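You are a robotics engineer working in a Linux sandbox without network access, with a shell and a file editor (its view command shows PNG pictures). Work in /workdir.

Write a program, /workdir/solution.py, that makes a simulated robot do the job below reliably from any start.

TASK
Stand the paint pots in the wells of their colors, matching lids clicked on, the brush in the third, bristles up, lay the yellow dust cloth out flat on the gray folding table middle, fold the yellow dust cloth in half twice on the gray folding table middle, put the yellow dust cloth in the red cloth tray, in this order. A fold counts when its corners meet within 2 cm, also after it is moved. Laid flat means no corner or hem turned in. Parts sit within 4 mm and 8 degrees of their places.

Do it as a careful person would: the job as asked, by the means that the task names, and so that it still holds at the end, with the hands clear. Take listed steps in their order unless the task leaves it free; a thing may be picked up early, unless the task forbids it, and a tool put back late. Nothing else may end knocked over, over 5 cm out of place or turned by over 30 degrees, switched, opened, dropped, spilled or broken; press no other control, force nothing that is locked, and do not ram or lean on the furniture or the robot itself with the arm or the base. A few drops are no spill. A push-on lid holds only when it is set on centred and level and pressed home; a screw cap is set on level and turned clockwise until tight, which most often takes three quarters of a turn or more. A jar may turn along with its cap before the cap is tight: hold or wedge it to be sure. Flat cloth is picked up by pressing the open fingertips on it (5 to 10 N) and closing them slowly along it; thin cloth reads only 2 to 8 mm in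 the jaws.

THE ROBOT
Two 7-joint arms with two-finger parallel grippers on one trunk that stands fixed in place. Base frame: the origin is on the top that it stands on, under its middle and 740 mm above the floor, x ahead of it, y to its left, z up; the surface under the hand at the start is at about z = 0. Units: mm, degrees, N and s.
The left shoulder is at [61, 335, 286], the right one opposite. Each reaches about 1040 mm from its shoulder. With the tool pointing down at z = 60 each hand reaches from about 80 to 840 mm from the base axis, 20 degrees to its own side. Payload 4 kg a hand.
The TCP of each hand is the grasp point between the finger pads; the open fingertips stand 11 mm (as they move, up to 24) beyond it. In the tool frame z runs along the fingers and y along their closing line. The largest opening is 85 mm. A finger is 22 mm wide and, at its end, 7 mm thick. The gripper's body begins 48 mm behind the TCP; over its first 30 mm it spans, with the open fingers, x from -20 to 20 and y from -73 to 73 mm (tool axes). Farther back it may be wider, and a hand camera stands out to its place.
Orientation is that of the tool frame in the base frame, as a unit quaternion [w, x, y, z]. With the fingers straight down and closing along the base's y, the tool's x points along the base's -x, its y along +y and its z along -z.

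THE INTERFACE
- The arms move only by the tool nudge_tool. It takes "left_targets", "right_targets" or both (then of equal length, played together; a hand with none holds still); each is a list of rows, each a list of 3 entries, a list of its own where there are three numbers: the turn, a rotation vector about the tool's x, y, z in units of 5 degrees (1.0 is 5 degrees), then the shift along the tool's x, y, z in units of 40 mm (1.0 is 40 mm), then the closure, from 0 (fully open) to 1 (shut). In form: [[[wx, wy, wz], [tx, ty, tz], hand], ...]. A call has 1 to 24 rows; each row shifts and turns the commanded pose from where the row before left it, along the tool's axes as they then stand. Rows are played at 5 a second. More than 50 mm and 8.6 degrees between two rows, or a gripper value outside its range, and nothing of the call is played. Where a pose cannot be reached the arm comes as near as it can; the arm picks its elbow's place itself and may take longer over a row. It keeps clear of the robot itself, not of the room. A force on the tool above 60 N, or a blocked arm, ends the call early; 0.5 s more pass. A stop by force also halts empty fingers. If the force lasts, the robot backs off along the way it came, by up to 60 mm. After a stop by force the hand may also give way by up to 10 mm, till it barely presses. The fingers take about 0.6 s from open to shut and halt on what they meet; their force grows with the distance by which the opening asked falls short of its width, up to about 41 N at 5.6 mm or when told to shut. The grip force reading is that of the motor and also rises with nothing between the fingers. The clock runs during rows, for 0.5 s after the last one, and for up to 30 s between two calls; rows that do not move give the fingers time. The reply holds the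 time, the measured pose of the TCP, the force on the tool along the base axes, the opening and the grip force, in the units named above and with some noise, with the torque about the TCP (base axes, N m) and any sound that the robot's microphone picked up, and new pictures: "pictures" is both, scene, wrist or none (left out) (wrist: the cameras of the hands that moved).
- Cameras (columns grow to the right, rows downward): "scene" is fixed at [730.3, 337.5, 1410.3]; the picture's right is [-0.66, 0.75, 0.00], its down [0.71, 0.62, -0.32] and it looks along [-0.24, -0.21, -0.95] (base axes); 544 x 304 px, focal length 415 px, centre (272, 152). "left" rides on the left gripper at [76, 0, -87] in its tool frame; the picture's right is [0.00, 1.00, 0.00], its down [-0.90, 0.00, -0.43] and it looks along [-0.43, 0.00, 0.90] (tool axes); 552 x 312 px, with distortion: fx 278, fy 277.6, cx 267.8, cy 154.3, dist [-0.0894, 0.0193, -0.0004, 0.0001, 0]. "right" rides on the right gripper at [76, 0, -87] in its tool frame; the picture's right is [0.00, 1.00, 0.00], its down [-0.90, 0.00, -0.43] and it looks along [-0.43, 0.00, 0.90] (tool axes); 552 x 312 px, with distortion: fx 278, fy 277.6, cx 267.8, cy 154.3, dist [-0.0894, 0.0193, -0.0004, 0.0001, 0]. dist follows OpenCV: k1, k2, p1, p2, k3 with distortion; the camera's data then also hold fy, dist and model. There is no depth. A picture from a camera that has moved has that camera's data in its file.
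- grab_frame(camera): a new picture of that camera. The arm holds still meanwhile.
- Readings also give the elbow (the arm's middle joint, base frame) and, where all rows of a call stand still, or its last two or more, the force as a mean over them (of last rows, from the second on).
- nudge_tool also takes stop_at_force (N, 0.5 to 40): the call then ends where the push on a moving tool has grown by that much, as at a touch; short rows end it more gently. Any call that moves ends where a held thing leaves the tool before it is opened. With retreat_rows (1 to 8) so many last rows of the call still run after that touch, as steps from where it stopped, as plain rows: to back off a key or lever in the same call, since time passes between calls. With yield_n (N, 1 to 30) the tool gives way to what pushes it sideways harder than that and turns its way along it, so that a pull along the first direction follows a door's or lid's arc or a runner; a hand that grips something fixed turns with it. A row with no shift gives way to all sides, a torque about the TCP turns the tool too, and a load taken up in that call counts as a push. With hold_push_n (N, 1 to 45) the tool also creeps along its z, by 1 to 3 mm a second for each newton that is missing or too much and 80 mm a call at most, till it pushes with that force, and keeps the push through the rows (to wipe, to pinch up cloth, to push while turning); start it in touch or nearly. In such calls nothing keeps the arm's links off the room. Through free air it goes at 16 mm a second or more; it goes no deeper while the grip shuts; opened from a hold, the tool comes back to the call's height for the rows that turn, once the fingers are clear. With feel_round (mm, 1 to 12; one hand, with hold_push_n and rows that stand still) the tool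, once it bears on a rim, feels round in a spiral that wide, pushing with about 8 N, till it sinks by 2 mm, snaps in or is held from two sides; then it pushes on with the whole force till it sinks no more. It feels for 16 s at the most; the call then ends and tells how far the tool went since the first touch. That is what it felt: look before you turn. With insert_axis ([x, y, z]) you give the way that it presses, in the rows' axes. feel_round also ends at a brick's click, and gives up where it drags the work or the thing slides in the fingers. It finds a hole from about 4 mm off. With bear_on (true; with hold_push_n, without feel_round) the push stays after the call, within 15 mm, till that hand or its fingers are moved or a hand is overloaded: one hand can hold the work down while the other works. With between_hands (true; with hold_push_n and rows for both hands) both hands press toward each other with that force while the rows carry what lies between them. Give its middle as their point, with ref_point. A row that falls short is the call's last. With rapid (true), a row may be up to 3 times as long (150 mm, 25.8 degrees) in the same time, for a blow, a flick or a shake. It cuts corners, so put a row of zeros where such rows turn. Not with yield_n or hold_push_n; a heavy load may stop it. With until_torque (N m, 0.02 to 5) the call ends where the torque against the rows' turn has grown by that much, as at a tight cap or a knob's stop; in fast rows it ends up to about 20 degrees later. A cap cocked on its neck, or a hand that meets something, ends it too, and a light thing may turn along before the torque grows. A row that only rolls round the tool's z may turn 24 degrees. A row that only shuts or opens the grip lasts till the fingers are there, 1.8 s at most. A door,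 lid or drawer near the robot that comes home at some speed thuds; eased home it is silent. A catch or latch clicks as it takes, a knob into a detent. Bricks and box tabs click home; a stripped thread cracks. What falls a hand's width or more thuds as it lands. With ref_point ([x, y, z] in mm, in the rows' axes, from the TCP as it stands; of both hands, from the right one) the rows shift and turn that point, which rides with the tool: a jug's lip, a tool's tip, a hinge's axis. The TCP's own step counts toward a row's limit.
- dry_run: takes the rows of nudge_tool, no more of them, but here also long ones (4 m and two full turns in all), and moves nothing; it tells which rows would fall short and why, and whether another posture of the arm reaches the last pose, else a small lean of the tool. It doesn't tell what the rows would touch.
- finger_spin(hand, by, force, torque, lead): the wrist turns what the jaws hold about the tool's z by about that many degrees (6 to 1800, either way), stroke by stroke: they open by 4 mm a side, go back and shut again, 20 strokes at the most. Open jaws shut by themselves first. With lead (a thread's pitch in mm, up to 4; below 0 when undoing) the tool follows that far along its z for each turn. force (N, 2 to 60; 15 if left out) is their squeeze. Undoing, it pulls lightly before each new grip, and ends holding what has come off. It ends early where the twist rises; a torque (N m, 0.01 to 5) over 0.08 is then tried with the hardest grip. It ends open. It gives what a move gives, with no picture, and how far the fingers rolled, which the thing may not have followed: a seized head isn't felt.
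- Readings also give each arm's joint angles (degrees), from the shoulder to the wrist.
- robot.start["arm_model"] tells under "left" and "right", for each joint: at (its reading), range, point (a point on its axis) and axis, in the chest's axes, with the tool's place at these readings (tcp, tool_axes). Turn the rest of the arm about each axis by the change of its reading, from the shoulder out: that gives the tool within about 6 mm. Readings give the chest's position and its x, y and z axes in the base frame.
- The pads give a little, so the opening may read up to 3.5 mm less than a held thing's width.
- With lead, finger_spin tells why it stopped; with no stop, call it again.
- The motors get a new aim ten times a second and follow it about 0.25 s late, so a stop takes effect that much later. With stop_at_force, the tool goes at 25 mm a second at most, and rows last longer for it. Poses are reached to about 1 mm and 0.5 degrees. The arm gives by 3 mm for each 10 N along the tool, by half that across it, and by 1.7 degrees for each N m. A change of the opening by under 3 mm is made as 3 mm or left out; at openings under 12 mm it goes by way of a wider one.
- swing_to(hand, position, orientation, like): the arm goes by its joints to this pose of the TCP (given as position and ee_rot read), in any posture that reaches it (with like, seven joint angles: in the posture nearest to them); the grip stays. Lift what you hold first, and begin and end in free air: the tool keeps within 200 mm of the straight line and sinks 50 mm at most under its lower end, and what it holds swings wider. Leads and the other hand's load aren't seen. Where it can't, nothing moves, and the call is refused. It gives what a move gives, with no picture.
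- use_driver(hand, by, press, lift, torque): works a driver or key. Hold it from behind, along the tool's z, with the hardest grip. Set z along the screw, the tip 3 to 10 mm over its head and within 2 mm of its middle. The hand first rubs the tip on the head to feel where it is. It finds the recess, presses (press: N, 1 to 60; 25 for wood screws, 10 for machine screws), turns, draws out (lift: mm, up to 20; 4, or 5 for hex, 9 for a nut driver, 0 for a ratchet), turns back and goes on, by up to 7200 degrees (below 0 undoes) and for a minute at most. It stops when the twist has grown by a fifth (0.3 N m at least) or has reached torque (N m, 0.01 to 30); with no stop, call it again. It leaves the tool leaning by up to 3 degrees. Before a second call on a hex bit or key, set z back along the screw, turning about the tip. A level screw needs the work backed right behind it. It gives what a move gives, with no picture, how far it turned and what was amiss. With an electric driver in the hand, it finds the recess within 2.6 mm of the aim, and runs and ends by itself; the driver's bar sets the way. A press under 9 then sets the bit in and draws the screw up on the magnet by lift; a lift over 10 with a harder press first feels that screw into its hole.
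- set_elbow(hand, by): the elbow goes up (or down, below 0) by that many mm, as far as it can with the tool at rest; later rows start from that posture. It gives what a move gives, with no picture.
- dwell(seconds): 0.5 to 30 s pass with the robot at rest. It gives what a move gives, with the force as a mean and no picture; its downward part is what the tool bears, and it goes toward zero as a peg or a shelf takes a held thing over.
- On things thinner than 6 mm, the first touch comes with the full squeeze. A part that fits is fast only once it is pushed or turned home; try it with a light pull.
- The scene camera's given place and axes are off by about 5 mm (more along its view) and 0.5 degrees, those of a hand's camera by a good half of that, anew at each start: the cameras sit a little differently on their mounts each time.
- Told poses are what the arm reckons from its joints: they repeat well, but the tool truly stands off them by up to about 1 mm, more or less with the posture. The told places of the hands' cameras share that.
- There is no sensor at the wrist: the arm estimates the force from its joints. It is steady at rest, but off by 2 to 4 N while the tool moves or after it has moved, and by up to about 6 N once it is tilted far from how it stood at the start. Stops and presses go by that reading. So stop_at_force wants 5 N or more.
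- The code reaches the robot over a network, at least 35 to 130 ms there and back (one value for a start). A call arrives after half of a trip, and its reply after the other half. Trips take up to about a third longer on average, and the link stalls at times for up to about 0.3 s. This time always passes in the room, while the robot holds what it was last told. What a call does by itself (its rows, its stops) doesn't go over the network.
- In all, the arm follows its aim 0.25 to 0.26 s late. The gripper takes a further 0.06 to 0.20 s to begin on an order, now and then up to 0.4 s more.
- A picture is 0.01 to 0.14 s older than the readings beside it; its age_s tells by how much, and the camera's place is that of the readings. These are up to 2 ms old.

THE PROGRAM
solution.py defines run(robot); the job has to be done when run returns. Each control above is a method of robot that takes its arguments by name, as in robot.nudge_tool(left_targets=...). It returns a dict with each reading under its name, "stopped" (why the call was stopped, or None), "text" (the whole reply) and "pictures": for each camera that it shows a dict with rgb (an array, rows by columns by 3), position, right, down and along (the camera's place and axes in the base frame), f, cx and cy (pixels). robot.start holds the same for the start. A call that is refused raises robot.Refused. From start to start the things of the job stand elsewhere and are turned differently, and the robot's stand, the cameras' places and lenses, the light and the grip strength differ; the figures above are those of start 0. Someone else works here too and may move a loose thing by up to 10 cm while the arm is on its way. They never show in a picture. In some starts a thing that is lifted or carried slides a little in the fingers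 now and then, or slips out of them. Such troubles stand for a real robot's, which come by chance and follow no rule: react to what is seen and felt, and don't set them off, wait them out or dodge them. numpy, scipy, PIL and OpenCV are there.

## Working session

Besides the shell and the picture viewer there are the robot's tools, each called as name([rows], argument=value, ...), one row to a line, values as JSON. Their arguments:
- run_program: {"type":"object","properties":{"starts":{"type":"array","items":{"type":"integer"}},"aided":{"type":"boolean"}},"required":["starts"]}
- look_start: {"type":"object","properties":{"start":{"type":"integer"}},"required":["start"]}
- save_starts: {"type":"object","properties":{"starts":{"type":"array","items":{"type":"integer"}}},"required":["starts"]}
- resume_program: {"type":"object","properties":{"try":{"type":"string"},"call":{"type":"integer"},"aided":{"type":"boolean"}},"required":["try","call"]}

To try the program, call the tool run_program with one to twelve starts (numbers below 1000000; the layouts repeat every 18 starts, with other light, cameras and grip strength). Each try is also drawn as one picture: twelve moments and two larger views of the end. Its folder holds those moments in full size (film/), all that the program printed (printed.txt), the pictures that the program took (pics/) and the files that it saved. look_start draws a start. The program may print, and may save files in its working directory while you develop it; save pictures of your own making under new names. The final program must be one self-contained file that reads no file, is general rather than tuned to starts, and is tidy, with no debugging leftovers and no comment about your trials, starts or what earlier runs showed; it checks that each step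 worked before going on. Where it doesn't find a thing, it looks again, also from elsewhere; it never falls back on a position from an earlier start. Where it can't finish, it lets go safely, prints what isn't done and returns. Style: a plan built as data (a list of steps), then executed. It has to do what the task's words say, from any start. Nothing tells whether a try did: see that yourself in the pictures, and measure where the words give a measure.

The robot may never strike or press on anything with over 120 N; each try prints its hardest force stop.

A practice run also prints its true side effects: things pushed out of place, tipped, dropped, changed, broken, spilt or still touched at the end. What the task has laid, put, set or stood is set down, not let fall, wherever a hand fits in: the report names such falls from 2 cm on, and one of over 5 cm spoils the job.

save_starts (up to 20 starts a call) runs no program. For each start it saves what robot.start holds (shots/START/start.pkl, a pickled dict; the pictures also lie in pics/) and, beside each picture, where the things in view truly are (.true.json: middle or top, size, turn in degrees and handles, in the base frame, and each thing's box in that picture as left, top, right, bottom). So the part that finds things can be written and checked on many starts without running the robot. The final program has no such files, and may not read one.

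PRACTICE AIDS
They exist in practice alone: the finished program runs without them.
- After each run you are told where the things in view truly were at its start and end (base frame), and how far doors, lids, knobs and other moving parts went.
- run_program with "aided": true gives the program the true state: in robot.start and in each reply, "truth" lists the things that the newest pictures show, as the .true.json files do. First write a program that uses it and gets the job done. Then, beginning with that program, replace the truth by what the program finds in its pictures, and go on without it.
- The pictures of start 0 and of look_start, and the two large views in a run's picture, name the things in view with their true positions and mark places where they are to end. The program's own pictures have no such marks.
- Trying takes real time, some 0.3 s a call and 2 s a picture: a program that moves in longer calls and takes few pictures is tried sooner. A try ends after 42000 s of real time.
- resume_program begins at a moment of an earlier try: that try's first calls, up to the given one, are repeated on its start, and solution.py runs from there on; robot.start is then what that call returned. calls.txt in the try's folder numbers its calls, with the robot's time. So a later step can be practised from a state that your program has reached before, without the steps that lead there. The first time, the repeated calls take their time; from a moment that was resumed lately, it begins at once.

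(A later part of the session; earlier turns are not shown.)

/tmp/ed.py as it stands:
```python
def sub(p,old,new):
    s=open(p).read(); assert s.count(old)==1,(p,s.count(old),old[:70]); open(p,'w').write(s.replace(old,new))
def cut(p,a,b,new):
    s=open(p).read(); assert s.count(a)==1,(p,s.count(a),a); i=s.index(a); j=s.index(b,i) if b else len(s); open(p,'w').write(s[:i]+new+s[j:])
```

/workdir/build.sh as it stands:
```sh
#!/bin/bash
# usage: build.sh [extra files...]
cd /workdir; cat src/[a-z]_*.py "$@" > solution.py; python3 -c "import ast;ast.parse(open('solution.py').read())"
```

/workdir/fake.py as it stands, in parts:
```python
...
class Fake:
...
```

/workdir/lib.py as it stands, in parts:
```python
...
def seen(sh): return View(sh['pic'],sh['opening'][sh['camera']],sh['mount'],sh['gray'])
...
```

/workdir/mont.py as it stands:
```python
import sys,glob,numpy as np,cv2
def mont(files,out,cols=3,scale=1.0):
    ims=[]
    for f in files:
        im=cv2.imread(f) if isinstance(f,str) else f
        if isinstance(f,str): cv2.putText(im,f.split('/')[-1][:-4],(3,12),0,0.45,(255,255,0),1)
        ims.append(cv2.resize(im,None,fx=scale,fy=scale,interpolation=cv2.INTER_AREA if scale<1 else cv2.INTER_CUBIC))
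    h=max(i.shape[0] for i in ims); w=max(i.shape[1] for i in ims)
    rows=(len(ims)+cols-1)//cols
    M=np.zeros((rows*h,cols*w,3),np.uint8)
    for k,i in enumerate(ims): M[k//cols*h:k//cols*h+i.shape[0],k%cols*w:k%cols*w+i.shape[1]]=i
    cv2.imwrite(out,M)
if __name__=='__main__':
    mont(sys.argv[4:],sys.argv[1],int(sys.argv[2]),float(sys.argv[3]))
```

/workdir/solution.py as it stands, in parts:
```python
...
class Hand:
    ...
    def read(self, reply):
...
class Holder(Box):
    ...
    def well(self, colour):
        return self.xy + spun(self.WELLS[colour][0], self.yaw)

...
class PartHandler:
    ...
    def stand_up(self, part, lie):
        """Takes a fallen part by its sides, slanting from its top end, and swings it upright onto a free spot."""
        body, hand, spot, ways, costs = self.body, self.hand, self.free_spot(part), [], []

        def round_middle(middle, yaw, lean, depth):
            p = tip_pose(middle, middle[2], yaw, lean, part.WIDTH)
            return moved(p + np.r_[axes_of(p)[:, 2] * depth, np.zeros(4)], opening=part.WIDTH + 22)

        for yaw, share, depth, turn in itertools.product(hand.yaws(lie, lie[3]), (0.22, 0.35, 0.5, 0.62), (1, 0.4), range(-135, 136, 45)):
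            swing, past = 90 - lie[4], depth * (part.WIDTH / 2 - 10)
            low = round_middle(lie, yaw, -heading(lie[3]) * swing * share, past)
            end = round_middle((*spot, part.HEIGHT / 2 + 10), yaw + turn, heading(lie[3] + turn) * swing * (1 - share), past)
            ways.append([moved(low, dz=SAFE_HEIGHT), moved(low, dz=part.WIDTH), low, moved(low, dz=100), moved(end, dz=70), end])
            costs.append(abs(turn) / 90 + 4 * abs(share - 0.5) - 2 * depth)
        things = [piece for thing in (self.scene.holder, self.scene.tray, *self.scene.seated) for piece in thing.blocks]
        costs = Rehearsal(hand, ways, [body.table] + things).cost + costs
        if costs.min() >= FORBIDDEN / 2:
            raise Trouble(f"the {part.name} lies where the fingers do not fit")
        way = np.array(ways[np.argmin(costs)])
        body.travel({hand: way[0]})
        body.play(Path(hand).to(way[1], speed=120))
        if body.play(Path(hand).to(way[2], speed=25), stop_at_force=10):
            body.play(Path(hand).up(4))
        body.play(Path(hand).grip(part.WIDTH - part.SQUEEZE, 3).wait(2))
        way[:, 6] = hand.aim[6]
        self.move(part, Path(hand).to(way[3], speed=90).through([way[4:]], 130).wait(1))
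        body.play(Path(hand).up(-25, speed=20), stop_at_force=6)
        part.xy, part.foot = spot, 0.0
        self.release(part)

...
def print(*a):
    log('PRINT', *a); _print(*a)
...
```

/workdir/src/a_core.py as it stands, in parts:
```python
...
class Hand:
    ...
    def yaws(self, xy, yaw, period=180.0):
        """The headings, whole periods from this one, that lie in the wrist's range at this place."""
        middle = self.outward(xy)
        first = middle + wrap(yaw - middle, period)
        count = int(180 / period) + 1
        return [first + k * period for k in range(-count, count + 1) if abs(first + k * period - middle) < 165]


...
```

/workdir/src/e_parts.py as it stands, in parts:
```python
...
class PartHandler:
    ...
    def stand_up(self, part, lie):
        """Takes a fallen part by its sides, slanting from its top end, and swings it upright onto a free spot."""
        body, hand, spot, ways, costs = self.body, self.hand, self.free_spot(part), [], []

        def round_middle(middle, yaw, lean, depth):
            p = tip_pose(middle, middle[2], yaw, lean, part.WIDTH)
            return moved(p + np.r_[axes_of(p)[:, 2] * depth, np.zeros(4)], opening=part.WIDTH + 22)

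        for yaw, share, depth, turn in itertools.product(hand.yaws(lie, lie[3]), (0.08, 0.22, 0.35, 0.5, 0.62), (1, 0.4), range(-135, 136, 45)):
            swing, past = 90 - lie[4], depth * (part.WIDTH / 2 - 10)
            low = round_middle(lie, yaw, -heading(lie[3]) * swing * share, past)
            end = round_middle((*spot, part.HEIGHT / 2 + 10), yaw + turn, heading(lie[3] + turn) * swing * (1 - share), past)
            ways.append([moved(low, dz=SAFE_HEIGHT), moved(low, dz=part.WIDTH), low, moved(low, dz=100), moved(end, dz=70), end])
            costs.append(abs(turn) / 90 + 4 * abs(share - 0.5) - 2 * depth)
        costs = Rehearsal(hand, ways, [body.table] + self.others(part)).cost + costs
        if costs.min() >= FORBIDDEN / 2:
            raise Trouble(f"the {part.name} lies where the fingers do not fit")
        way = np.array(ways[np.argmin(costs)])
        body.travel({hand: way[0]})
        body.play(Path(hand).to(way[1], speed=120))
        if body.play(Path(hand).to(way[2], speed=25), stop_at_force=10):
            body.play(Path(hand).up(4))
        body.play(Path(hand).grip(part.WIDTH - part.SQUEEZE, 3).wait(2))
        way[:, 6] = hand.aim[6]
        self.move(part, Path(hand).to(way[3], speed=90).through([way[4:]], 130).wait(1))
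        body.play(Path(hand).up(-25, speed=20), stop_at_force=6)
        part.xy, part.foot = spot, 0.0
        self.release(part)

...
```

```bash
cd /workdir && cat t_fall3.py; cat src/b_plan.py
```

```text
from lib import *
for s,c,lie,true,tilt,*shots in pickle.load(open('/tmp/pairs.pk','rb')):
    V=[seen(sh) for sh in shots]; p=Pot('p',c); R=[best_lie(p,V,np.array([lie+(0,0,0,t,0)])) for t in(0,180)]
    near=lie[:2]+np.mgrid[-24:25:3,-24:25:3].reshape(2,-1).T
    up=max(np.mean([p.match(v,near,foot)[0] for v in V],0).max() for foot in(0,22))
    a=axis_of(R[0][0]); sh=[round(float(v.at(R[0][0][:3]+a*25*np.sign((v.place-lie[:3])@a))[0][0]),2) for v in V]
    print(s,c,tilt,[(int(l[3]%360),int(l[4]),round(x,2)) for l,x in R],'up %.2f'%up,sh,[round(float(unit(v.place-lie[:3])@a),2) for v in V])


# ---------------------------------------------------------------- rehearsing a motion

FORBIDDEN = 100.0               # the cost from which a way is not gone
SAFE_HEIGHT = 130.0             # fingertips this high pass over all that stands on the table
SWING_HEIGHT = 180.0            # and from this height they do so in a swing, which may sink

# Balls that cover the hand, in the tool's axes: x, y when shut, y gained for each mm of opening, z, radius.
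FINGER_BALLS = np.array([(x, s * y, s * 0.5, z, r) for s in (-1, 1) for x, y, z, r in (
    (-6, 3, -5, 5), (6, 3, -5, 5), (-5, 5, -18, 7), (5, 5, -18, 7), (0, 9, -32, 11), (0, 16, -48, 15))])
PALM_BALLS = np.array([(0, -41, -0.14, -68, 22), (0, 41, 0.14, -68, 22), (0, 0, 0, -75, 28), (0, 0, 0, -115, 44),
                       (0, 0, 0, -160, 46), (0, 0, 0, -210, 46), (0, 0, 0, -260, 48), (0, 0, 0, -310, 54),
                       (78, 0, 0, -97, 33), (45, 0, 0, -120, 30), (-20, 0, 0, -92, 32)])
HAND_BALLS = np.vstack([FINGER_BALLS, PALM_BALLS])
COLUMN_HEIGHTS = np.arange(30.0, 300, 50)
BALL_RADII = np.r_[HAND_BALLS[:, 4], [48.0] * 4, [54.0] * 6, [52.0] * len(COLUMN_HEIGHTS)]
OUTER = slice(0, len(HAND_BALLS))
COARSE = np.r_[4, 10, len(FINGER_BALLS):len(BALL_RADII)]
COARSE_RADII = BALL_RADII[COARSE] + np.r_[18, 18, [0] * (len(COARSE) - 2)]
DRIFT_RADII = COARSE_RADII + 16 * (COARSE >= len(HAND_BALLS))       # an elbow's place is less sure than a hand's
# The robot's own middle: its foot, the plate on it, the mast and the head.
TRUNK_BALLS = np.array([(0, 0, 15, 54), (45, 0, 98, 36), (0, 0, 98, 40), (-50, 0, 98, 40), (-100, 0, 98, 45)]
                       + [(-0.27 * z, 0, 100 + z, 32) for z in range(40, 800, 45)] + [(-220, 0, 950, 130)], float)


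def hand_balls(poses):
    opening = poses[..., 6, None]
    z = HAND_BALLS[:, 3] + (np.arange(len(HAND_BALLS)) < len(FINGER_BALLS)) * tip_reach(opening)
    local = np.stack([HAND_BALLS[:, 0] + 0 * z, HAND_BALLS[:, 1] + HAND_BALLS[:, 2] * opening, z], -1)
    return poses[..., None, :3] + local @ np.swapaxes(axes_of(poses), -1, -2)


def arm_balls(model, poses, points):
    shoulder, elbow, wrist = (points[..., i, None, :] for i in (1, 3, 5))
    column = np.c_[np.tile(model.foot[:2], (len(COLUMN_HEIGHTS), 1)), COLUMN_HEIGHTS]
    return np.concatenate([hand_balls(poses),
                           wrist + (elbow - wrist) * np.linspace(0.2, 0.8, 4)[:, None],
                           elbow + (shoulder - elbow) * np.linspace(0, 0.85, 6)[:, None],
                           np.broadcast_to(column, poses.shape[:-1] + column.shape)], -2)


def subdivided(rows, parts):
    """Rows along the second axis, with each step between them cut into so many parts."""
    steps = [rows[:, :-1] + np.diff(rows, axis=1) * i / parts for i in range(1, parts + 1)]
    return np.concatenate([rows[:, :1], np.stack(steps, 2).reshape(len(rows), -1, *rows.shape[2:])], 1)


def gap_between(a, a_radii, b, b_radii):
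    """The least gap between two sets of balls, over all leading axes."""
    square = (a ** 2).sum(-1)[..., :, None] + (b ** 2).sum(-1)[..., None, :] - 2 * a @ np.swapaxes(b, -1, -2)
    return (np.sqrt(np.maximum(square, 0)) - a_radii[:, None] - b_radii).min((-1, -2))


def block(a, b, radius, height):
    """Something that stands on the table: a line in the plane, a radius round it, and its height."""
    return np.array([a[0], a[1], b[0], b[1], radius, height], float)


def table_top(left_edge):
    return block((-1e4, left_edge - 1e5), (1e4, left_edge - 1e5), 1e5, 0)


def plan_gap(xy, blocks):
    """How far each point lies from each block's outline, seen from above."""
    start, line = blocks[:, :2], blocks[:, 2:4] - blocks[:, :2]
    offset = np.asarray(xy)[..., None, :2] - start
    along = np.clip((offset * line).sum(-1) / np.maximum((line ** 2).sum(-1), 1e-9), 0, 1)
    return np.linalg.norm(offset - along[..., None] * line, axis=-1) - blocks[:, 4]


def block_gap(balls, radii, blocks):
    if not len(blocks):
        return np.full(balls.shape[:-2], 1e3)
    blocks = np.array(blocks)
    side, above = plan_gap(balls, blocks), balls[..., 2, None] - blocks[:, 5]
    gap = np.hypot(np.maximum(side, 0), np.maximum(above, 0)) + np.minimum(np.maximum(side, above), 0)
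    return (gap - radii[:, None]).min((-1, -2))


def squeeze(margin, hard, easy):
    """A cost that is nothing with an easy margin, 1 at the hard limit and forbidding beyond it."""
    short = np.maximum(easy - margin, 0) / (easy - hard)
    return np.where(margin < hard, FORBIDDEN * short, short ** 2)


def tightest(margins, hard, easy, leaving=False):
    """The cost of the least margin along the second axis. A way may leave a place that is too tight."""
    return squeeze(margins.min(1) + leaving * np.maximum(hard + 3 - margins[:, 0], 0), hard, easy)


LEANS = np.array([[(x, y) for y in range(-40, 41, 8)] for x in range(-32, 33, 8)], float)


def lean_strains(hand, tips, leans):
    """How hard it comes to the arm to have its fingertips at each place with each of that place's leans."""
    angle = np.radians(np.linalg.norm(leans, axis=-1, keepdims=True))
    back = np.concatenate([-np.radians(leans) * np.sinc(angle / np.pi), np.cos(angle)], -1)
    arm = tips[:, None, None] + back * (WRIST_TO_TCP + 24) - hand.model.shoulder
    span, aside = np.linalg.norm(arm, axis=-1), np.linalg.norm(arm[..., :2], axis=-1)
    trunk = gap_between(tips[:, None, None, None] + back[..., None, :] * np.array([[110.0], [220.0], [330.0]]),
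                        np.full(3, 52.0), TRUNK_BALLS[:9, :3], TRUNK_BALLS[:9, 3])
    return sum((np.maximum(short, 0) / scale) ** 2 for short, scale in (
        (280 - span, 14), (span - 695, 14), (190 - aside, 40), (35 - trunk, 12), (angle[..., 0] - 0.72, 0.03)))


def easy_leans(tips, wishes):
    """For each hand and place of its fingertips, a lean near the wished one that keeps the arm at ease.

    Hands that are near each other splay apart, and lean alike along the line between them."""
    first, last = (tips[hand][:, :2] for hand in (list(tips)[0], list(tips)[-1]))
    span = np.linalg.norm(last - first, axis=1)[:, None, None, None]
    line = np.where(span > 1, (last - first)[:, None, None] / np.maximum(span, 1), [1.0, 0.0])
    grid = LEANS[..., :1] * line + LEANS[..., 1:] * line[..., ::-1] * [-1, 1]
    costs, splays = {}, {}
    for hand, side in zip(tips, (1, -1)):
        splays[hand] = line * side * np.clip((160 - span) / 6, 0, 12) * (span > 1)
        costs[hand] = lean_strains(hand, tips[hand], grid + splays[hand]) \
            + ((grid - wishes[:, None, None]) ** 2).sum(-1) / 15 ** 2
    shared = sum(cost.min(2, keepdims=True) for cost in costs.values())
    leans = {}
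    for hand, cost in costs.items():
        cost = np.where(span[..., 0] < 200, cost - cost.min(2, keepdims=True) + shared, cost)
        weight = np.exp(-4 * (cost - cost.min((1, 2), keepdims=True)))[..., None]
        leans[hand] = (weight * grid).sum((1, 2)) / weight.sum((1, 2)) + splays[hand][:, 0, 0]
    return leans


class Rehearsal:
    """Ways that one hand might go, each a list of key poses, tried on the arm's model."""

    def __init__(self, hand, ways, blocks, steps=3, from_here=False):
        self.ways = np.array(ways)
        model, poses = hand.model, subdivided(self.ways, steps)
        q = np.tile(hand.joints, (len(ways), 1)) if from_here else model.upright(poses[:, 0])
        joints, points, misses = [], [], []
        for i in range(poses.shape[1]):
            q, at, miss = model.follow(q, poses[:, i], 6)
            joints.append(q), points.append(at), misses.append(miss)
        joints, points = np.degrees(np.stack(joints, 1)), np.stack(points, 1)
        self.swivel = swivel(points)
        balls = arm_balls(model, *[subdivided(rows, 4 if from_here else 1) for rows in (poses, points)])
        self.balls, hand_only = balls[:, :, COARSE], (balls[:, :, OUTER], BALL_RADII[OUTER])
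        self.trunk_gap = gap_between(self.balls, DRIFT_RADII, TRUNK_BALLS[:, :3], TRUNK_BALLS[:, 3])
        own, palm = len(BALL_RADII) - len(COLUMN_HEIGHTS) - 1, len(FINGER_BALLS)
        cost = functools.partial(tightest, leaving=from_here)
        self.parts = {
            "reach": squeeze(-np.max(misses, 0), -6.0, -2.0),
            "joints": cost(np.minimum(joints - model.limits[:, 0], model.limits[:, 1] - joints),
                           np.array([8, 8, 8, 2.5, 8, 3, 7]), np.array([40, 30, 60, 14, 50, 15, 35])).sum(1),
            "posture": (np.minimum(joints[:, int(from_here):, 1].min(1), 0) / 16) ** 2 + (self.swivel.max(1) / 40) ** 2,
            "trunk": cost(self.trunk_gap, 8, 35),
            "column": cost(gap_between(*hand_only, balls[:, :, own:], BALL_RADII[own:]), 15, 45),
            "things": 3 * cost(block_gap(*hand_only, blocks[1:]), 1.5, 14),
            "table": cost(block_gap(balls[:, :, palm:own], BALL_RADII[palm:own], blocks[:1]), 6, 20)}
        self.cost = sum(self.parts.values())


class Body:
    """The robot's controls."""

    def __init__(self, robot):
        self.robot = robot
        self.left, self.right = self.hands = [Hand(side, robot.start) for side in ("left", "right")]
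        self.reply = robot.start
        self.heard, self.row_reached = "", 0
        self.table = table_top(1e4)
        self.things = lambda: []

    def blocks(self):
        """The table's top and then all that stands on it."""
        return [self.table] + self.things()

    def other(self, hand):
        return self.right if hand is self.left else self.left

    def take(self, reply):
        self.reply = reply
        self.heard += reply["text"]
        for hand in self.hands:
            hand.read(reply)
        return reply["stopped"]

    @staticmethod
    def row(a, b):
        axes = axes_of(a)
        spin = Rotation.from_matrix(axes.T @ axes_of(b)).as_rotvec(degrees=True) / 5
        return [spin.tolist(), (axes.T @ (b[:3] - a[:3]) / 40).tolist(), float(np.clip(1 - b[6] / FULL_OPEN, 0, 1))]

    def foresee(self, rows):
        """For each hand at each of its rows: how far its elbow will have swung, and the arm's gap to the rest of the robot."""
        trials = [Rehearsal(hand, [poses], [self.table], 1, True) for hand, poses in rows.items()]
        between = gap_between(trials[0].balls, COARSE_RADII, trials[1].balls, COARSE_RADII) if len(trials) == 2 else math.inf
        return (np.array([trial.swivel[0] for trial in trials]),
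                np.array([np.minimum(trial.trunk_gap, between + 12)[0, ::4] for trial in trials]))

    def rows_at_ease(self, path, first):
        """How many rows of a path, from this one on, can be played before an elbow has drifted far, or near the robot."""
        rows = {hand: np.array(path.rows[hand][first:first + 25]) for hand in path.hands}
        if not any(len(poses) > 2 and rows_between(poses.min(0), poses.max(0)) > 1.2 for poses in rows.values()):
            return 24
        swivels, gaps = self.foresee({hand: poses[::2] for hand, poses in rows.items()})
        return min([24, *2 * np.flatnonzero(np.any((swivels > 50) | (swivels > 14) & (gaps < 22), 0)) - 2])

    def play(self, path, **options):
        """Plays a path; tells why it stopped early, or None."""
        first, count = 0, len(path.rows[path.hands[0]]) - 1
        while first < count:
            length = 24 if options else self.rows_at_ease(path, first)
            if length < 3:
                self.raise_elbows(path.hands, 9)
                length = max(3, self.rows_at_ease(path, first))
            rows = {hand: path.rows[hand][first:first + length + 1] for hand in path.hands}
            targets = {hand.side + "_targets": [self.row(a, b) for a, b in zip(poses, poses[1:])]
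                       for hand, poses in rows.items()}
            stopped = self.take(self.robot.nudge_tool(**targets, **options))
            for hand, poses in rows.items():
                hand.aim = poses[-1]
                if stopped or "hold_push_n" in options or rows_between(hand.aim, hand.pose, 1.6, 1.0) > 1:
                    down = axes_of(hand.pose)[:, 2]
                    load = -float(hand.force @ down)
                    hand.aim = moved(hand.pose, opening=hand.aim[6])
                    hand.aim[:3] += down * GIVE * (load if load > 4 and not stopped else 0)
            if stopped:
                row = re.search(r"row (\d+)", stopped)
                self.row_reached = min(count, first + (int(row.group(1)) if row else length))
                return stopped
            first += length
        return None

    def play_out(self, path):
        """Plays a path to its end, also where the cloth leaves a hand on the way; tells whether it did leave."""
        stopped, left = self.play(path), False
        while stopped:
            if "left the tool" not in stopped:
                raise Trouble(f"the way is barred: {stopped}")
            rest = [path.rows[hand][self.row_reached:] for hand in path.hands]
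            path, left = Path(*path.hands).through(rest, 130), True
            stopped = self.play(path)
        return left

    def rate(self, ways):
        """The cost of each way. Both hands go the ways of the same number together; a hand with none rests."""
        trials = [Rehearsal(hand, ways.get(hand, [[self.rest_pose(hand)]]), self.blocks()) for hand in self.hands]
        between = gap_between(trials[0].balls, COARSE_RADII, trials[1].balls, COARSE_RADII)
        return sum(trial.cost + tightest(trial.trunk_gap[:, -4:], 19, 36) for trial in trials) \
            + 2 * tightest(between, 10, 45) + tightest(between[:, -4:], 21, 30)

    def polish(self, ways, stiffness, rounds=5, count=36):
        """Searches at random for leans that make these ways easier; the fingertips keep their places.

        For each key, the stiffness is the cost of ten degrees; the first key keeps its lean. Gives the cost and the ways."""
        random = np.random.default_rng(0)
        tips = {hand: np.array([np.r_[tip_of(p), p[3:]] for p in way]) for hand, way in ways.items()}
        places = np.linspace(0, 4, len(stiffness))[:, None]
        blend = np.maximum(0, 1 - abs(places - np.arange(1, 5)))
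        blend[1:, 0] = np.maximum(blend[1:, 0], places[1:, 0] < 1)
        best, spread = np.zeros((len(ways), 4, 2)), 9.0
        for _ in range(rounds):
            shape = (count,) + best.shape
            draws = best + spread * (random.normal(size=shape) * 0.6 + random.normal(size=(count, 1, 4, 2)) * 0.7) \
                * (random.random((count, 1, 4, 1)) < 0.7)
            draws[0] = best
            offsets = np.zeros((count, len(ways), len(stiffness), 7))
            offsets[..., 4:6] = blend @ draws
            tried = {hand: by_tips(keys + offsets[:, i]) for i, (hand, keys) in enumerate(tips.items())}
            costs = self.rate(tried) + ((offsets / 10) ** 2).sum((1, 3)) @ stiffness
            i = np.argmin(costs)
            best, spread = draws[i], spread * (0.9 if costs[i] > FORBIDDEN else 0.6)
        return float(costs[i]), {hand: keys[i] for hand, keys in tried.items()}

    def swing(self, hand, goal):
        """Goes by the joints to this pose, with the elbow up; tells what hindered it, or None."""
        if tip_of(hand.aim)[2] < SWING_HEIGHT - 10:
            self.play(Path(hand).up(SWING_HEIGHT - tip_of(hand.aim)[2]))
        x, y, z, w = Rotation.from_matrix(axes_of(goal)).as_quat()
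        like = np.degrees(hand.model.upright(goal[None])[0])
        try:
            stopped = self.take(self.robot.swing_to(hand=hand.side, position=goal[:3].tolist(),
                                                    orientation=[w, x, y, z], like=like.tolist()))
        except self.robot.Refused as refusal:
            return str(refusal)
        hand.aim = moved(hand.pose, opening=hand.aim[6])
        return stopped

    def rest_pose(self, hand):
        return pose((410, 450) if hand is self.left else (420, -350), 260, 5, opening=hand.aim[6])

    def routes(self, hand, goal):
        """Ways of five keys from where the hand is to the goal: at once, early or late, over the top or by the side."""
        start, rest = hand.aim, self.rest_pose(hand)
        quarters = [start + (goal - start) * i / 4 for i in range(5)]
        bow = np.outer([0, 0.8, 1, 0.8, 0], np.eye(7)[2] * 90)
        out = np.outer([0, 0.8, 1, 0.8, 0], np.r_[heading(hand.outward(quarters[2])) * 110, np.zeros(5)])
        rest[3] = quarters[2][3]
        ways = np.array([quarters, quarters + bow, quarters + out, quarters + out + bow,
                         [start, quarters[2], goal, goal, goal], [start, start, start, quarters[2], goal],
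                         [start, rest, rest, rest, goal], [start, rest, goal, goal, goal]])
        lengths = [sum(rows_between(a, b) for a, b in zip(way, way[1:])) for way in ways]
        return ways, np.array(lengths) / 25 + [0, 0.1, 0.1, 0.2, 0.3, 0.3, 0.3, 0.3]

    def best_route(self, goals):
        """The best routes of the left and the right hand to their goals, and their cost."""
        routes = [self.routes(hand, goals[hand]) for hand in self.hands]
        trials = [Rehearsal(hand, ways, self.blocks(), from_here=True) for hand, (ways, _) in zip(self.hands, routes)]
        left, right = (trial.cost + extra for trial, (_, extra) in zip(trials, routes))
        gaps = gap_between(trials[0].balls[:, :, None], COARSE_RADII, trials[1].balls.swapaxes(0, 1), COARSE_RADII)
        total = left[:, None] + right + 2 * tightest(gaps, 8, 45, True)
        i, j = np.unravel_index(np.argmin(total), total.shape)
        return (routes[0][0][i], routes[1][0][j]), float(total[i, j])

    def route(self, goals):
        """The best routes to the goals, and their cost; a hand with no goal gives way if it must."""
        ways, cost = self.best_route({hand: goals.get(hand, hand.aim) for hand in self.hands})
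        if len(goals) == 1 and cost > 2:
            aside = self.best_route({hand: goals.get(hand, self.rest_pose(hand)) for hand in self.hands})
            ways, cost = min((ways, cost), (aside[0], aside[1] + 0.5), key=lambda choice: choice[1])
        return ways, cost

    def go(self, ways):
        moving = {hand: way for hand, way in zip(self.hands, ways) if np.ptp(way, axis=0).max() > 1e-6}
        return self.play(Path(*moving).through(moving.values())) if moving else None

    def draw_near(self, goals):
        """Goes a part of the way and sets the elbows right there, since they drift on long ways; tells whether it could."""
        for shares in ((1, 0.7), (0.7, 1), (0.7, 0.7), (1, 0), (0, 1), (0.4, 0.4)):
            ways, cost = self.best_route({hand: hand.aim + (goals.get(hand, hand.aim) - hand.aim) * share
                                          for hand, share in zip(self.hands, shares)})
            if cost < 8:
                stopped = self.go(ways)
                self.raise_elbows(self.hands, 9)
                return not stopped
        return False

    def travel(self, goals):
        """Takes the hands through free air to these poses."""
        low = [hand for hand in goals if tip_of(hand.aim)[2] < SAFE_HEIGHT - 25
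               and np.linalg.norm((hand.aim - goals[hand])[:3]) > 45]
        if low:
            self.play(Path(*low).to(*[moved(hand.aim, dz=SAFE_HEIGHT - tip_of(hand.aim)[2]) for hand in low]))
        self.raise_elbows(goals, 28)
        ways, cost = self.route(goals)
        if cost >= FORBIDDEN and self.draw_near(goals):
            ways, cost = self.route(goals)
        stopped = self.go(ways) if cost < FORBIDDEN else self.swing_round(goals)
        if not stopped and not self.arrived(goals):
            stopped = self.swing_round(goals) or (None if self.arrived(goals) else "an arm fell short")
        if stopped:
            raise Trouble(f"the way is barred: {stopped}")

    def raise_elbows(self, hands, drift):
        """Brings back up the elbows that have swung sideways by more than so many degrees."""
        for hand in hands:
            if hand.swivel > drift:
                with contextlib.suppress(self.robot.Refused):
                    self.take(self.robot.set_elbow(hand=hand.side, by=150))

    def arrived(self, goals):
        """Whether the hands are at their goals, with the arms at ease."""
        self.raise_elbows(goals, 13)
        return all(rows_between(hand.pose, goal, 12, 5) < 1 and hand.swivel < 40 for hand, goal in goals.items())

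    def swing_round(self, goals):
        """Reaches the goals by the joints and by way of the rest poses, where no straight route serves."""
        for hand in sorted(self.hands, key=lambda hand: -hand.sign * hand.aim[1]):
            if rows_between(hand.aim, self.rest_pose(hand)) > 0.5 or hand.swivel > 25:
                self.swing(hand, self.rest_pose(hand))
        ways, cost = self.best_route({hand: goals.get(hand, hand.aim) for hand in self.hands})
        if cost < FORBIDDEN:
            return self.go(ways)
        for hand, goal in goals.items():
            stopped = self.swing(hand, moved(goal, dz=max(0.0, SWING_HEIGHT - tip_of(goal)[2])))
            if stopped:
                return stopped
        return self.play(Path(*goals).to(*goals.values()))
```

```bash
cd /workdir && cat src/a_core.py; cat t_fake.py
```

```text
import contextlib
import dataclasses
import functools
import itertools
import math
import re

import cv2
import numpy as np
from scipy import ndimage, optimize
from scipy.spatial.transform import Rotation

FULL_OPEN = 85.0
CAMERA_TILT = 25.5
CAMERA_PLACE = np.array([76.0, 0.0, -87.0])
WRIST_TO_TCP = 309.5
GIVE = 0.3                      # mm that the arm gives along the tool for each newton
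JOINT_GIVE = np.array([0.07, 0.075, 0.06, 0.05, 0, 0, 0])       # degrees that each joint gives for each N m


class Trouble(Exception):
    """A step cannot go on as planned."""


# ---------------------------------------------------------------- geometry
# A hand's pose is seven numbers: x, y, z of the TCP, the heading of the tool's x (the camera's side),
# the lean of the fingers toward the base's x and y, in degrees, and the opening.

def unit(v):
    v = np.asarray(v, float)
    return v / max(np.linalg.norm(v), 1e-9)


def apart(a, b):
    return float(np.linalg.norm(np.asarray(a)[:2] - np.asarray(b)[:2]))


def heading(degrees):
    return np.array([math.cos(math.radians(degrees)), math.sin(math.radians(degrees))])


def bearing(v):
    return math.degrees(math.atan2(v[1], v[0]))


def wrap(degrees, period=360.0):
    return (degrees + period / 2) % period - period / 2


def across(v):
    return np.array([-v[1], v[0]])


def spun(v, degrees):
    """Vectors in the plane, turned anticlockwise."""
    c, s = heading(degrees)
    return np.asarray(v, float) @ np.array([[c, s], [-s, c]])


def pose(xy, z, yaw, lean=(0.0, 0.0), opening=FULL_OPEN):
    return np.array([xy[0], xy[1], z, yaw, lean[0], lean[1], opening], float)


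def axes_of(p):
    """The tool's axes, as columns, for one pose or an array of poses."""
    flat = np.radians(np.reshape(p, (-1, 7))[:, 3:6])
    zero = np.zeros(len(flat))
    c, s = np.cos(flat[:, 0]), np.sin(flat[:, 0])
    upright = np.stack([c, s, zero, s, -c, zero, zero, zero, zero - 1], 1).reshape(-1, 3, 3)
    lean = Rotation.from_rotvec(np.c_[flat[:, 2], -flat[:, 1], zero]).as_matrix()
    return (lean @ upright).reshape(np.shape(p)[:-1] + (3, 3))


def pose_of(position, axes, near_yaw, opening):
    z = axes[:, 2]
    lean = unit(z[:2]) * math.degrees(math.acos(np.clip(-z[2], -1, 1)))
    upright = Rotation.from_rotvec([-lean[1], lean[0], 0.0], degrees=True).as_matrix() @ axes
    return pose(position, position[2], near_yaw + wrap(bearing(upright[:, 0]) - near_yaw), lean, opening)


def moved(p, dxy=(0.0, 0.0), dz=0.0, opening=None):
    p = p + np.array([dxy[0], dxy[1], dz, 0, 0, 0, 0.0])
    if opening is not None:
        p[6] = opening
    return p


def tip_reach(opening):
    """How far the fingertips stand beyond the TCP at this opening."""
    return 24.0 - 0.935 * (56.94 - np.sqrt(57.15 ** 2 - (opening / 2 - 4.9) ** 2))


def tip_pose(xy, z, yaw, lean=(0.0, 0.0), opening=0.0):
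    """The pose that puts the middle between the fingertips at this place."""
    return by_tips(pose(xy, z, yaw, lean, opening))


def by_tips(poses):
    """Poses given by the place of the fingertips, as poses of the TCP."""
    poses = np.array(poses)
    poses[..., :3] -= axes_of(poses)[..., 2] * tip_reach(poses[..., 6, None])
    return poses


def tip_of(p):
    return p[:3] + axes_of(p)[:, 2] * tip_reach(p[6])


def view_pose(xy, height, yaw, tilt=CAMERA_TILT, opening=FULL_OPEN):
    """The pose whose camera looks at this place from this height: straight down at the full tilt."""
    p = pose(np.asarray(xy)[:2] + heading(yaw) * height * math.tan(math.radians(CAMERA_TILT - tilt)),
             height, yaw, heading(yaw) * tilt, opening)
    p[:3] -= axes_of(p) @ CAMERA_PLACE
    return p


def rows_between(a, b, step=45.0, angle=8.0):
    d = b - a
    tilt, lean = math.hypot(d[4], d[5]), max(math.hypot(a[4], a[5]), math.hypot(b[4], b[5]))
    return max(np.linalg.norm(d[:3]) / step, math.hypot(abs(d[3]) + tilt * lean / 120, tilt) / angle)


# ---------------------------------------------------------------- the arms

class Kinematics:
    """An arm's joints, worked for many postures at once."""

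    def __init__(self, model, chest, chest_axes, sign):
        frame = np.array(chest_axes, float).T
        self.sign = sign
        self.rest = np.radians(model["at"])
        self.limits = np.array(model["range"], float)
        self.points = np.array(model["point"]) @ frame.T + chest
        self.axes = np.array([unit(a) for a in model["axis"]]) @ frame.T
        self.skews = np.array([np.cross(np.eye(3), a) for a in self.axes])
        self.tcp = frame @ model["tcp"] + chest
        self.tool = Rotation.from_matrix(frame @ np.array(model["tool_axes"]).T).as_matrix()
        self.foot, self.shoulder = self.points[0], self.points[1]
        self.upper = np.linalg.norm(self.points[3] - self.points[1])
        self.fore = np.linalg.norm(self.points[5] - self.points[3])

    def forward(self, q):
        """For each posture: the TCP, the tool's axes, and each joint's point and axis."""
        rot, shift = np.tile(np.eye(3), (len(q), 1, 1)), np.zeros((len(q), 3))
        points, axes = np.empty((len(q), 7, 3)), np.empty((len(q), 7, 3))
        for i, skew in enumerate(self.skews):
            points[:, i], axes[:, i] = rot @ self.points[i] + shift, rot @ self.axes[i]
            angle = (q[:, i] - self.rest[i])[:, None, None]
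            rot = rot @ (np.eye(3) + np.sin(angle) * skew + (1 - np.cos(angle)) * (skew @ skew))
            shift = points[:, i] - rot @ self.points[i]
        return rot @ self.tcp + shift, rot @ self.tool, points, axes

    def follow(self, q, poses, rounds=3):
        """The postures that the least joint motion reaches, their joints' points, and the misses in mm."""
        goal, q = axes_of(poses), q.copy()
        for left in range(rounds, -1, -1):
            tcp, tool, points, axes = self.forward(q)
            twist = np.cross(tool, goal, axis=1).sum(2) / 2
            miss = np.c_[poses[:, :3] - tcp, 200 * twist]
            size = np.linalg.norm(miss, axis=1)
            if not left or size.max() < 1:
                return q, points, size
            jac = np.concatenate([np.cross(axes, tcp[:, None] - points), 200 * axes], 2)
            miss *= np.minimum(1, 120 / np.maximum(size, 1e-6))[:, None]
            q += (jac @ np.linalg.solve(jac.transpose(0, 2, 1) @ jac + 60 * np.eye(6), miss[..., None]))[..., 0]

    def upright(self, poses):
        """The postures with the elbow up that reach these poses."""
        z = axes_of(poses)[:, :, 2]
        arm = poses[:, :3] - WRIST_TO_TCP * z - self.shoulder
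        span = np.clip(np.linalg.norm(arm, axis=1), abs(self.upper - self.fore) + 1, self.upper + self.fore - 1)
        azimuth = np.arctan2(arm[:, 1], arm[:, 0])
        lift = np.arctan2(np.hypot(arm[:, 0], arm[:, 1]), arm[:, 2]) - np.arccos(
            (self.upper ** 2 + span ** 2 - self.fore ** 2) / (2 * self.upper * span))
        bend = np.arccos((span ** 2 - self.upper ** 2 - self.fore ** 2) / (2 * self.upper * self.fore))
        pitch = np.arctan2(z[:, 0] * np.cos(azimuth) + z[:, 1] * np.sin(azimuth), z[:, 2]) % (2 * np.pi)
        roll = -self.sign * (np.radians(poses[:, 3]) - azimuth)
        q = np.c_[-self.sign * azimuth, lift, 0 * lift, bend, 0 * lift, pitch - lift - bend, roll]
        return self.follow(q, poses, 12)[0]


def swivel(points):
    """How far the elbow has swung out of the upright plane through the shoulder and the wrist, in degrees."""
    upper, reach = points[..., 3, :] - points[..., 1, :], points[..., 5, :] - points[..., 1, :]
    side = np.cross([0, 0, 1.0], reach)
    over = np.cross(reach, side) / np.linalg.norm(reach, axis=-1, keepdims=True)
    return abs(np.degrees(np.arctan2((upper * side).sum(-1), (upper * over).sum(-1))))


class Hand:
    """One arm: its model, its newest readings and the pose that it was last told."""

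    def __init__(self, side, start):
        self.side = side
        self.sign = 1 if side == "left" else -1
        self.model = Kinematics(start["arm_model"][side], np.array(start["chest position"]), start["chest axes"],
                                self.sign)
        self.read(start)
        self.aim = moved(self.pose, opening=FULL_OPEN)

    def read(self, reply):
        def get(name):
            return np.array(reply[f"{self.side}_{name}"], float)

        w, x, y, z = get("ee_rot")
        self.joints = np.radians(get("joint angles"))
        self.swivel = float(swivel(self.model.forward(self.joints[None])[2])[0])
        self.force = get("wrist_force")
        self.opening = float(get("gripper_width"))
        rolled = self.joints.copy()
        rolled[[4, 6]] = 0
        axes = self.model.forward(rolled[None])[3][0]
        yaw = wrap(bearing(axes[5]) - 90) - self.sign * math.degrees(
            self.joints[6] + self.joints[4] * math.cos(self.joints[5]))
        self.pose = pose_of(get("position"), Rotation.from_quat([x, y, z, w]).as_matrix(), yaw, self.opening)

    def braced(self, force):
        """The aim that keeps the hand in its place, and level, while the arm gives under this push from below."""
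        _, _, points, axes = self.model.forward(self.joints[None])
        levers = np.cross(axes[0], tip_of(self.pose) - points[0])
        turns = JOINT_GIVE * levers[:, 2] * force / 1000
        shift, tilt = np.radians(turns) @ levers, turns @ axes[0]
        return self.aim - (shift[0], shift[1], 0, 0, -tilt[1], tilt[0], 0)

    def outward(self, xy):
        """The heading from the shoulder to this place: the middle of the wrist's range there."""
        return bearing(np.asarray(xy)[:2] - self.model.shoulder[:2])

    def yaws(self, xy, yaw, period=180.0):
        """The headings, whole periods from this one, that lie in the wrist's range at this place."""
        middle = self.outward(xy)
        first = middle + wrap(yaw - middle, period)
        count = int(180 / period) + 1
        return [first + k * period for k in range(-count, count + 1) if abs(first + k * period - middle) < 165]


class Path:
    """Rows for one hand or both, gathered before they are played."""

    def __init__(self, *hands):
        self.hands = hands
        self.rows = {hand: [hand.aim] for hand in hands}

    def ends(self):
        return [self.rows[hand][-1] for hand in self.hands]

    def to(self, *goals, speed=220.0, rows=1):
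        """Straight on to one pose for each hand, at most at this speed in mm/s."""
        count = max([rows] + [math.ceil(rows_between(a, b, speed / 5) - 1e-6) for a, b in zip(self.ends(), goals)])
        for hand, start, goal in zip(self.hands, self.ends(), goals):
            self.rows[hand] += [start + (goal - start) * i / count for i in range(1, count + 1)]
        return self

    def through(self, keys, speed=220.0):
        """On through a list of poses for each hand, without halting at them."""
        keys = np.array([np.vstack([start, way]) for start, way in zip(self.ends(), keys)])
        legs = [max(rows_between(a, b, speed / 5) for a, b in zip(keys[:, i], keys[:, i + 1])) + 1e-6
                for i in range(keys.shape[1] - 1)]
        marks = np.r_[0, np.cumsum(legs)]
        times = np.linspace(0, marks[-1], math.ceil(marks[-1]) + 1)[1:]
        for hand, way in zip(self.hands, keys):
            self.rows[hand] += list(np.array([np.interp(times, marks, column) for column in way.T]).T)
        return self

    def up(self, dz, **how):
        return self.to(*[moved(p, dz=dz) for p in self.ends()], **how)

    def grip(self, opening, rows=1):
        return self.to(*[moved(p, opening=opening) for p in self.ends()], rows=rows)

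    def wait(self, rows):
        return self.to(*self.ends(), rows=rows)
import sys,os,time,pickle
os.environ['OMP_NUM_THREADS']='1'
import lib,numpy as np,cv2
from fake import Fake
src=open('solution.py').read()
HV={}
for L,items in pickle.load(open('heaps.pk','rb')).items():
    v=lib.View.__new__(lib.View); v.__dict__=items[0][1]; HV[L]=v
for n in map(int,sys.argv[1:]):
    M={}; exec(src,M); globals().update({k:v for k,v in M.items() if k in 'Body Scene ClothWork ClothHandler rectangle spun Trouble table_top Sheet Corner bearing unit tip_of apart'.split()})
    r=Fake(n,M); b=Body(r); sc=Scene(b); T=r.T; hc=np.array(T['pot holder']['centre'][:2]); sc.middle=hc-(400,34); b.table=table_top(sc.middle[1]+450)
    sc.holder.xy=hc; sc.tray.xy=np.array(T['red cloth tray']['centre'][:2]); sc.tray.yaw=T['red cloth tray']['yaw']; sc.tray.find=lambda *a:True
    for p in sc.parts.values(): p.xy=sc.holder.well(p.colour); p.foot=47 if 'lid' in p.name else 5
    st=dict(poly=None,lays=0,t=time.time()); hv=HV.get(n%18); C=np.array(T['yellow dust cloth']['own_corners'])[:,:2]; LAYS=int(os.environ.get('LAYS',1))
    if hv is None: st['poly']=C
    class V:
        def plan(s,z,centre,reach,step):
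            if st['poly'] is None: return hv.plan(z,centre,reach,step)
            line=np.arange(-reach,reach+.5); g=np.stack(np.meshgrid(centre[0]+line,centre[1]+line,indexing='ij'),-1); m=np.zeros(g.shape[:2],'u1')
            cv2.fillPoly(m,[np.round(st['poly']-g[0,0])[:,::-1].astype('i4')],1)
            return g,(m[...,None]*np.array([0,.24,-1.3])).astype('f4'),np.ones(m.shape,bool)
    sc.shoot=V
    W=ClothWork(sc); H=W.handler; glide,drag,pinch,tf=H.glide,H.drag,H.pinch,W.tray_flight; out=[]
    def _glide(p):
        glide(p); Q=p.shape; h=p.hold
        if h.body is None: st['poly']=rectangle(Q.mean(0),p.course,h.length+4,h.width+(3 if h.width>200 else 0))
        elif len(h.grips)==2:
            w=272 if h.width<300 else 332; P=rectangle(Q.mean(0),p.course,604-w,w); st['lays']+=1
            if st['lays']<LAYS or h.span<235: P=np.vstack([P[0]+(P[3]-P[0])*.1,P[0]+(P[1]-P[0])*.15,P[1:]])
            st['poly']=P
        else: st['poly']=np.array([(Q[0]+Q[1])/2,Q[0]*.4+Q[3]*.6,(Q[2]+Q[3])/2,Q[1]*.6+Q[2]*.4])
    def _pinch(p,force):
        hold=p.hold; k='fold' if hold.body is None else f'{len(hold.grips)}c s{hold.span:.0f}'
        at=''.join(f' {np.argmin(d)}@{d.min():.0f}' for g in hold.grips for d in [np.linalg.norm(C-g.xy,axis=1)]) if st['poly'] is None else ''
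        out.append(f"{k}{at}: {p.cost:.0f} at {p.shape.mean(0).round().astype(int)} c{p.course:.0f} o{H.outside(p.shape):.2f} {time.time()-st['t']:.0f}s"); st['t']=time.time()
        pinch(p,force); return np.array([5.,5.] if force>12 else [2.5]*len(hold.grips))
    W.wings=lambda fl: np.full((2,2,2),100.)
    def _drag(c,g): drag(c,g); st['poly']=g
    def _tf():
        k,o=tf(); st['poly']=rectangle(sc.tray.xy,sc.tray.yaw,168,139); out.append(f'tray:{b.rate({b.left:k[None]})[0]:.0f}'); return k,o
    H.glide,H.pinch,H.drag,W.tray_flight=_glide,_pinch,_drag,_tf
    sw=r.swing_to
    def _sw(**k):
        f=sys._getframe(2); names=[]; g=f.f_locals.get('goals'); hs=f.f_locals['self'].hands
        while f and len(names)<5: names.append(f.f_code.co_name); f=f.f_back
        out.append('SWING'+(f"\n {k['hand']} {names[2:]} from {[(h.aim[:6].round().astype(int).tolist(),np.degrees(h.joints).round().astype(int).tolist()) for h in hs]} to {[(h.side,p[:6].round().astype(int).tolist()) for h,p in g.items()]}\n" if os.environ.get('V') else '')); return sw(**k)
    r.swing_to=_sw; pat=H.pat
    def _pat(*a,**k):
        t=r.r['clock']; pat(*a,**k)
        if t==r.r['clock']: out.append('NOPAT')
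        elif len(a[0]) not in (10,6,1): out.append('split')
    H.pat=_pat
    try:
        seq=dict(h=(W.lay_flat,W.fold_once,W.lay_flat,W.fold_once),q=(W.lay_flat,W.fold_once,W.fold_again,W.lay_flat),t=(W.lay_flat,W.fold_once,W.fold_again,W.stow,W.lay_flat))
        for f in seq.get(os.environ.get('SEQ'),(W.lay_flat,W.fold_once,W.press_crease,W.fold_again,W.stow)): f()
    except M['Trouble'] as t: out.append(f'TROUBLE {t}')
    print(n,'' if hv else '(true)',sc.middle.astype(int),round(r.r['clock']),'s |',' | '.join(out),flush=True)
```

```bash
cd /workdir && ./build.sh && cat > t_up.py <<'EOF'
import sys,os,time,itertools
os.environ['OMP_NUM_THREADS']='1'
import lib,numpy as np
from fake import Fake
src=open('solution.py').read()
for n in map(int,sys.argv[1:]):
    M={}; exec(src,M)
    r=Fake(n,M); b=M['Body'](r); sc=M['Scene'](b); T=r.T; hc=np.array(T['pot holder']['centre'][:2]); sc.middle=hc-(400,34); b.table=M['table_top'](sc.middle[1]+450)
    sc.holder.xy=hc; sc.tray.xy=np.array(T['red cloth tray']['centre'][:2]); sc.tray.yaw=T['red cloth tray']['yaw']
    for k,p in sc.parts.items():
        p.xy=sc.holder.well(p.colour); p.foot=47 if 'lid' in p.name else 5
    R=M['Rehearsal']; seen={}
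    class RR(R):
        def __init__(s,*a,**k):
            R.__init__(s,*a,**k)
            if len(s.ways)>50: seen['r']=s
    M['Rehearsal']=RR
    H=M['PartHandler'](sc)
    class Stop(Exception): pass
    def tr(g): seen['g']=g; raise Stop()
    b.travel=tr
    for name in ('green pot','brush'):
      p=sc.parts[name]
      for off in ((0,150),(-120,110),(80,220)):
        out=[]
        for h in range(0,360,30):
            p.xy=hc+off; lie=np.array([*p.xy,p.WIDTH/2,h,0.]); seen.pop('g',0)
            try: H.stand_up(p,lie)
            except Stop: out.append(f'{h}:ok')
            except M['Trouble']:
                rr=seen['r']; i=np.argmin(rr.cost); out.append(f'{h}:'+','.join(f'{k}{v[i]:.0f}' for k,v in rr.parts.items() if v[i]>10))
        print(n,name,(hc+off).round(),' '.join(out))
EOF
python3 t_up.py 0 9 11
```

```text
0 green pot [600. 284.] 0:ok 30:ok 60:ok 90:ok 120:ok 150:ok 180:ok 210:ok 240:ok 270:ok 300:ok 330:ok
0 green pot [480. 244.] 0:ok 30:ok 60:ok 90:ok 120:ok 150:ok 180:joints175 210:ok 240:ok 270:ok 300:table166 330:ok
0 green pot [680. 354.] 0:table166 30:joints132 60:ok 90:ok 120:ok 150:ok 180:ok 210:ok 240:ok 270:ok 300:ok 330:joints114
0 brush [600. 284.] 0:ok 30:ok 60:ok 90:ok 120:ok 150:ok 180:ok 210:ok 240:ok 270:ok 300:ok 330:ok
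0 brush [480. 244.] 0:ok 30:ok 60:ok 90:ok 120:ok 150:ok 180:ok 210:ok 240:ok 270:ok 300:ok 330:ok
0 brush [680. 354.] 0:things405 30:things405 60:things405 90:things405 120:things405 150:things405 180:things405 210:things405 240:things405 270:things405 300:things405 330:things405
9 green pot [550. 234.] 0:ok 30:ok 60:ok 90:ok 120:ok 150:ok 180:ok 210:ok 240:ok 270:ok 300:ok 330:ok
9 green pot [430. 194.] 0:ok 30:ok 60:ok 90:ok 120:ok 150:joints232 180:ok 210:ok 240:ok 270:ok 300:table166 330:ok
9 green pot [630. 304.] 0:ok 30:ok 60:ok 90:ok 120:ok 150:ok 180:ok 210:ok 240:ok 270:ok 300:ok 330:ok
9 brush [550. 234.] 0:ok 30:ok 60:ok 90:ok 120:ok 150:ok 180:ok 210:ok 240:ok 270:ok 300:ok 330:ok
9 brush [430. 194.] 0:ok 30:ok 60:ok 90:ok 120:ok 150:joints149 180:ok 210:ok 240:ok 270:ok 300:ok 330:ok
9 brush [630. 304.] 0:things405 30:things405 60:things405 90:things405 120:things405 150:things405 180:things405 210:things405 240:things405 270:things405 300:things405 330:things405
11 green pot [650. 334.] 0:ok 30:ok 60:ok 90:ok 120:ok 150:ok 180:ok 210:ok 240:ok 270:ok 300:ok 330:ok
11 green pot [530. 294.] 0:ok 30:ok 60:ok 90:ok 120:ok 150:ok 180:joints117 210:ok 240:ok 270:ok 300:table166 330:ok
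11 green pot [730. 404.] 0:joints103,table166 30:table172 60:table166 90:ok 120:ok 150:ok 180:ok 210:ok 240:ok 270:ok 300:table166 330:table166
11 brush [650. 334.] 0:ok 30:ok 60:ok 90:ok 120:ok 150:ok 180:ok 210:ok 240:ok 270:ok 300:ok 330:ok
11 brush [530. 294.] 0:ok 30:ok 60:ok 90:ok 120:ok 150:ok 180:ok 210:ok 240:ok 270:ok 300:ok 330:ok
11 brush [730. 404.] 0:joints110,things405 30:joints140,things405 60:things405 90:things405 120:things405 150:things405 180:things405 210:things405 240:things405 270:things405 300:things405 330:things405
```

```bash
cd /workdir && python3 - <<'EOF'
exec(open('/tmp/ed.py').read())
sub('src/e_parts.py',"""        for yaw, share, depth, turn in itertools.product(hand.yaws(lie, lie[3]), (0.08, 0.22, 0.35, 0.5, 0.62), (1, 0.4), range(-135, 136, 45)):
""","""        for yaw, share, depth, turn in itertools.product(hand.yaws(lie, lie[3]), (0.22, 0.35, 0.5, 0.62), (1, 0.4),
                                                         range(-180, 181, 45)):
""")
EOF
./build.sh && python3 t_up.py 0 9 11 | grep -v things405
```

```text
0 green pot [600. 284.] 0:ok 30:ok 60:ok 90:ok 120:ok 150:ok 180:ok 210:ok 240:ok 270:ok 300:ok 330:ok
0 green pot [480. 244.] 0:ok 30:ok 60:ok 90:ok 120:ok 150:ok 180:joints175 210:ok 240:ok 270:ok 300:table178 330:ok
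0 green pot [680. 354.] 0:reach196,joints1467,posture20,table105 30:joints132 60:ok 90:ok 120:ok 150:ok 180:ok 210:ok 240:ok 270:ok 300:ok 330:joints114
0 brush [600. 284.] 0:ok 30:ok 60:ok 90:ok 120:ok 150:ok 180:ok 210:ok 240:ok 270:ok 300:ok 330:ok
0 brush [480. 244.] 0:ok 30:ok 60:ok 90:ok 120:ok 150:ok 180:ok 210:ok 240:ok 270:ok 300:ok 330:ok
9 green pot [550. 234.] 0:ok 30:ok 60:ok 90:ok 120:ok 150:ok 180:ok 210:ok 240:ok 270:ok 300:ok 330:ok
9 green pot [430. 194.] 0:ok 30:ok 60:ok 90:ok 120:ok 150:joints232 180:ok 210:ok 240:ok 270:ok 300:table178 330:ok
9 green pot [630. 304.] 0:ok 30:ok 60:ok 90:ok 120:ok 150:ok 180:ok 210:ok 240:ok 270:ok 300:ok 330:ok
9 brush [550. 234.] 0:ok 30:ok 60:ok 90:ok 120:ok 150:ok 180:ok 210:ok 240:ok 270:ok 300:ok 330:ok
9 brush [430. 194.] 0:ok 30:ok 60:ok 90:ok 120:ok 150:joints149 180:ok 210:ok 240:ok 270:ok 300:ok 330:ok
11 green pot [650. 334.] 0:ok 30:ok 60:ok 90:ok 120:ok 150:ok 180:ok 210:ok 240:ok 270:ok 300:ok 330:ok
11 green pot [530. 294.] 0:ok 30:ok 60:ok 90:ok 120:ok 150:ok 180:joints117 210:ok 240:ok 270:ok 300:table178 330:ok
11 green pot [730. 404.] 0:reach5602,joints833,posture17 30:reach3062,joints1058,posture17,table377 60:reach601,joints419,posture20,table394 90:ok 120:ok 150:ok 180:ok 210:ok 240:ok 270:ok 300:reach151,joints341,posture17 330:reach2214,joints1165,posture20
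11 brush [650. 334.] 0:ok 30:ok 60:ok 90:ok 120:ok 150:ok 180:ok 210:ok 240:ok 270:ok 300:ok 330:ok
11 brush [530. 294.] 0:ok 30:ok 60:ok 90:ok 120:ok 150:ok 180:ok 210:ok 240:ok 270:ok 300:ok 330:ok
```

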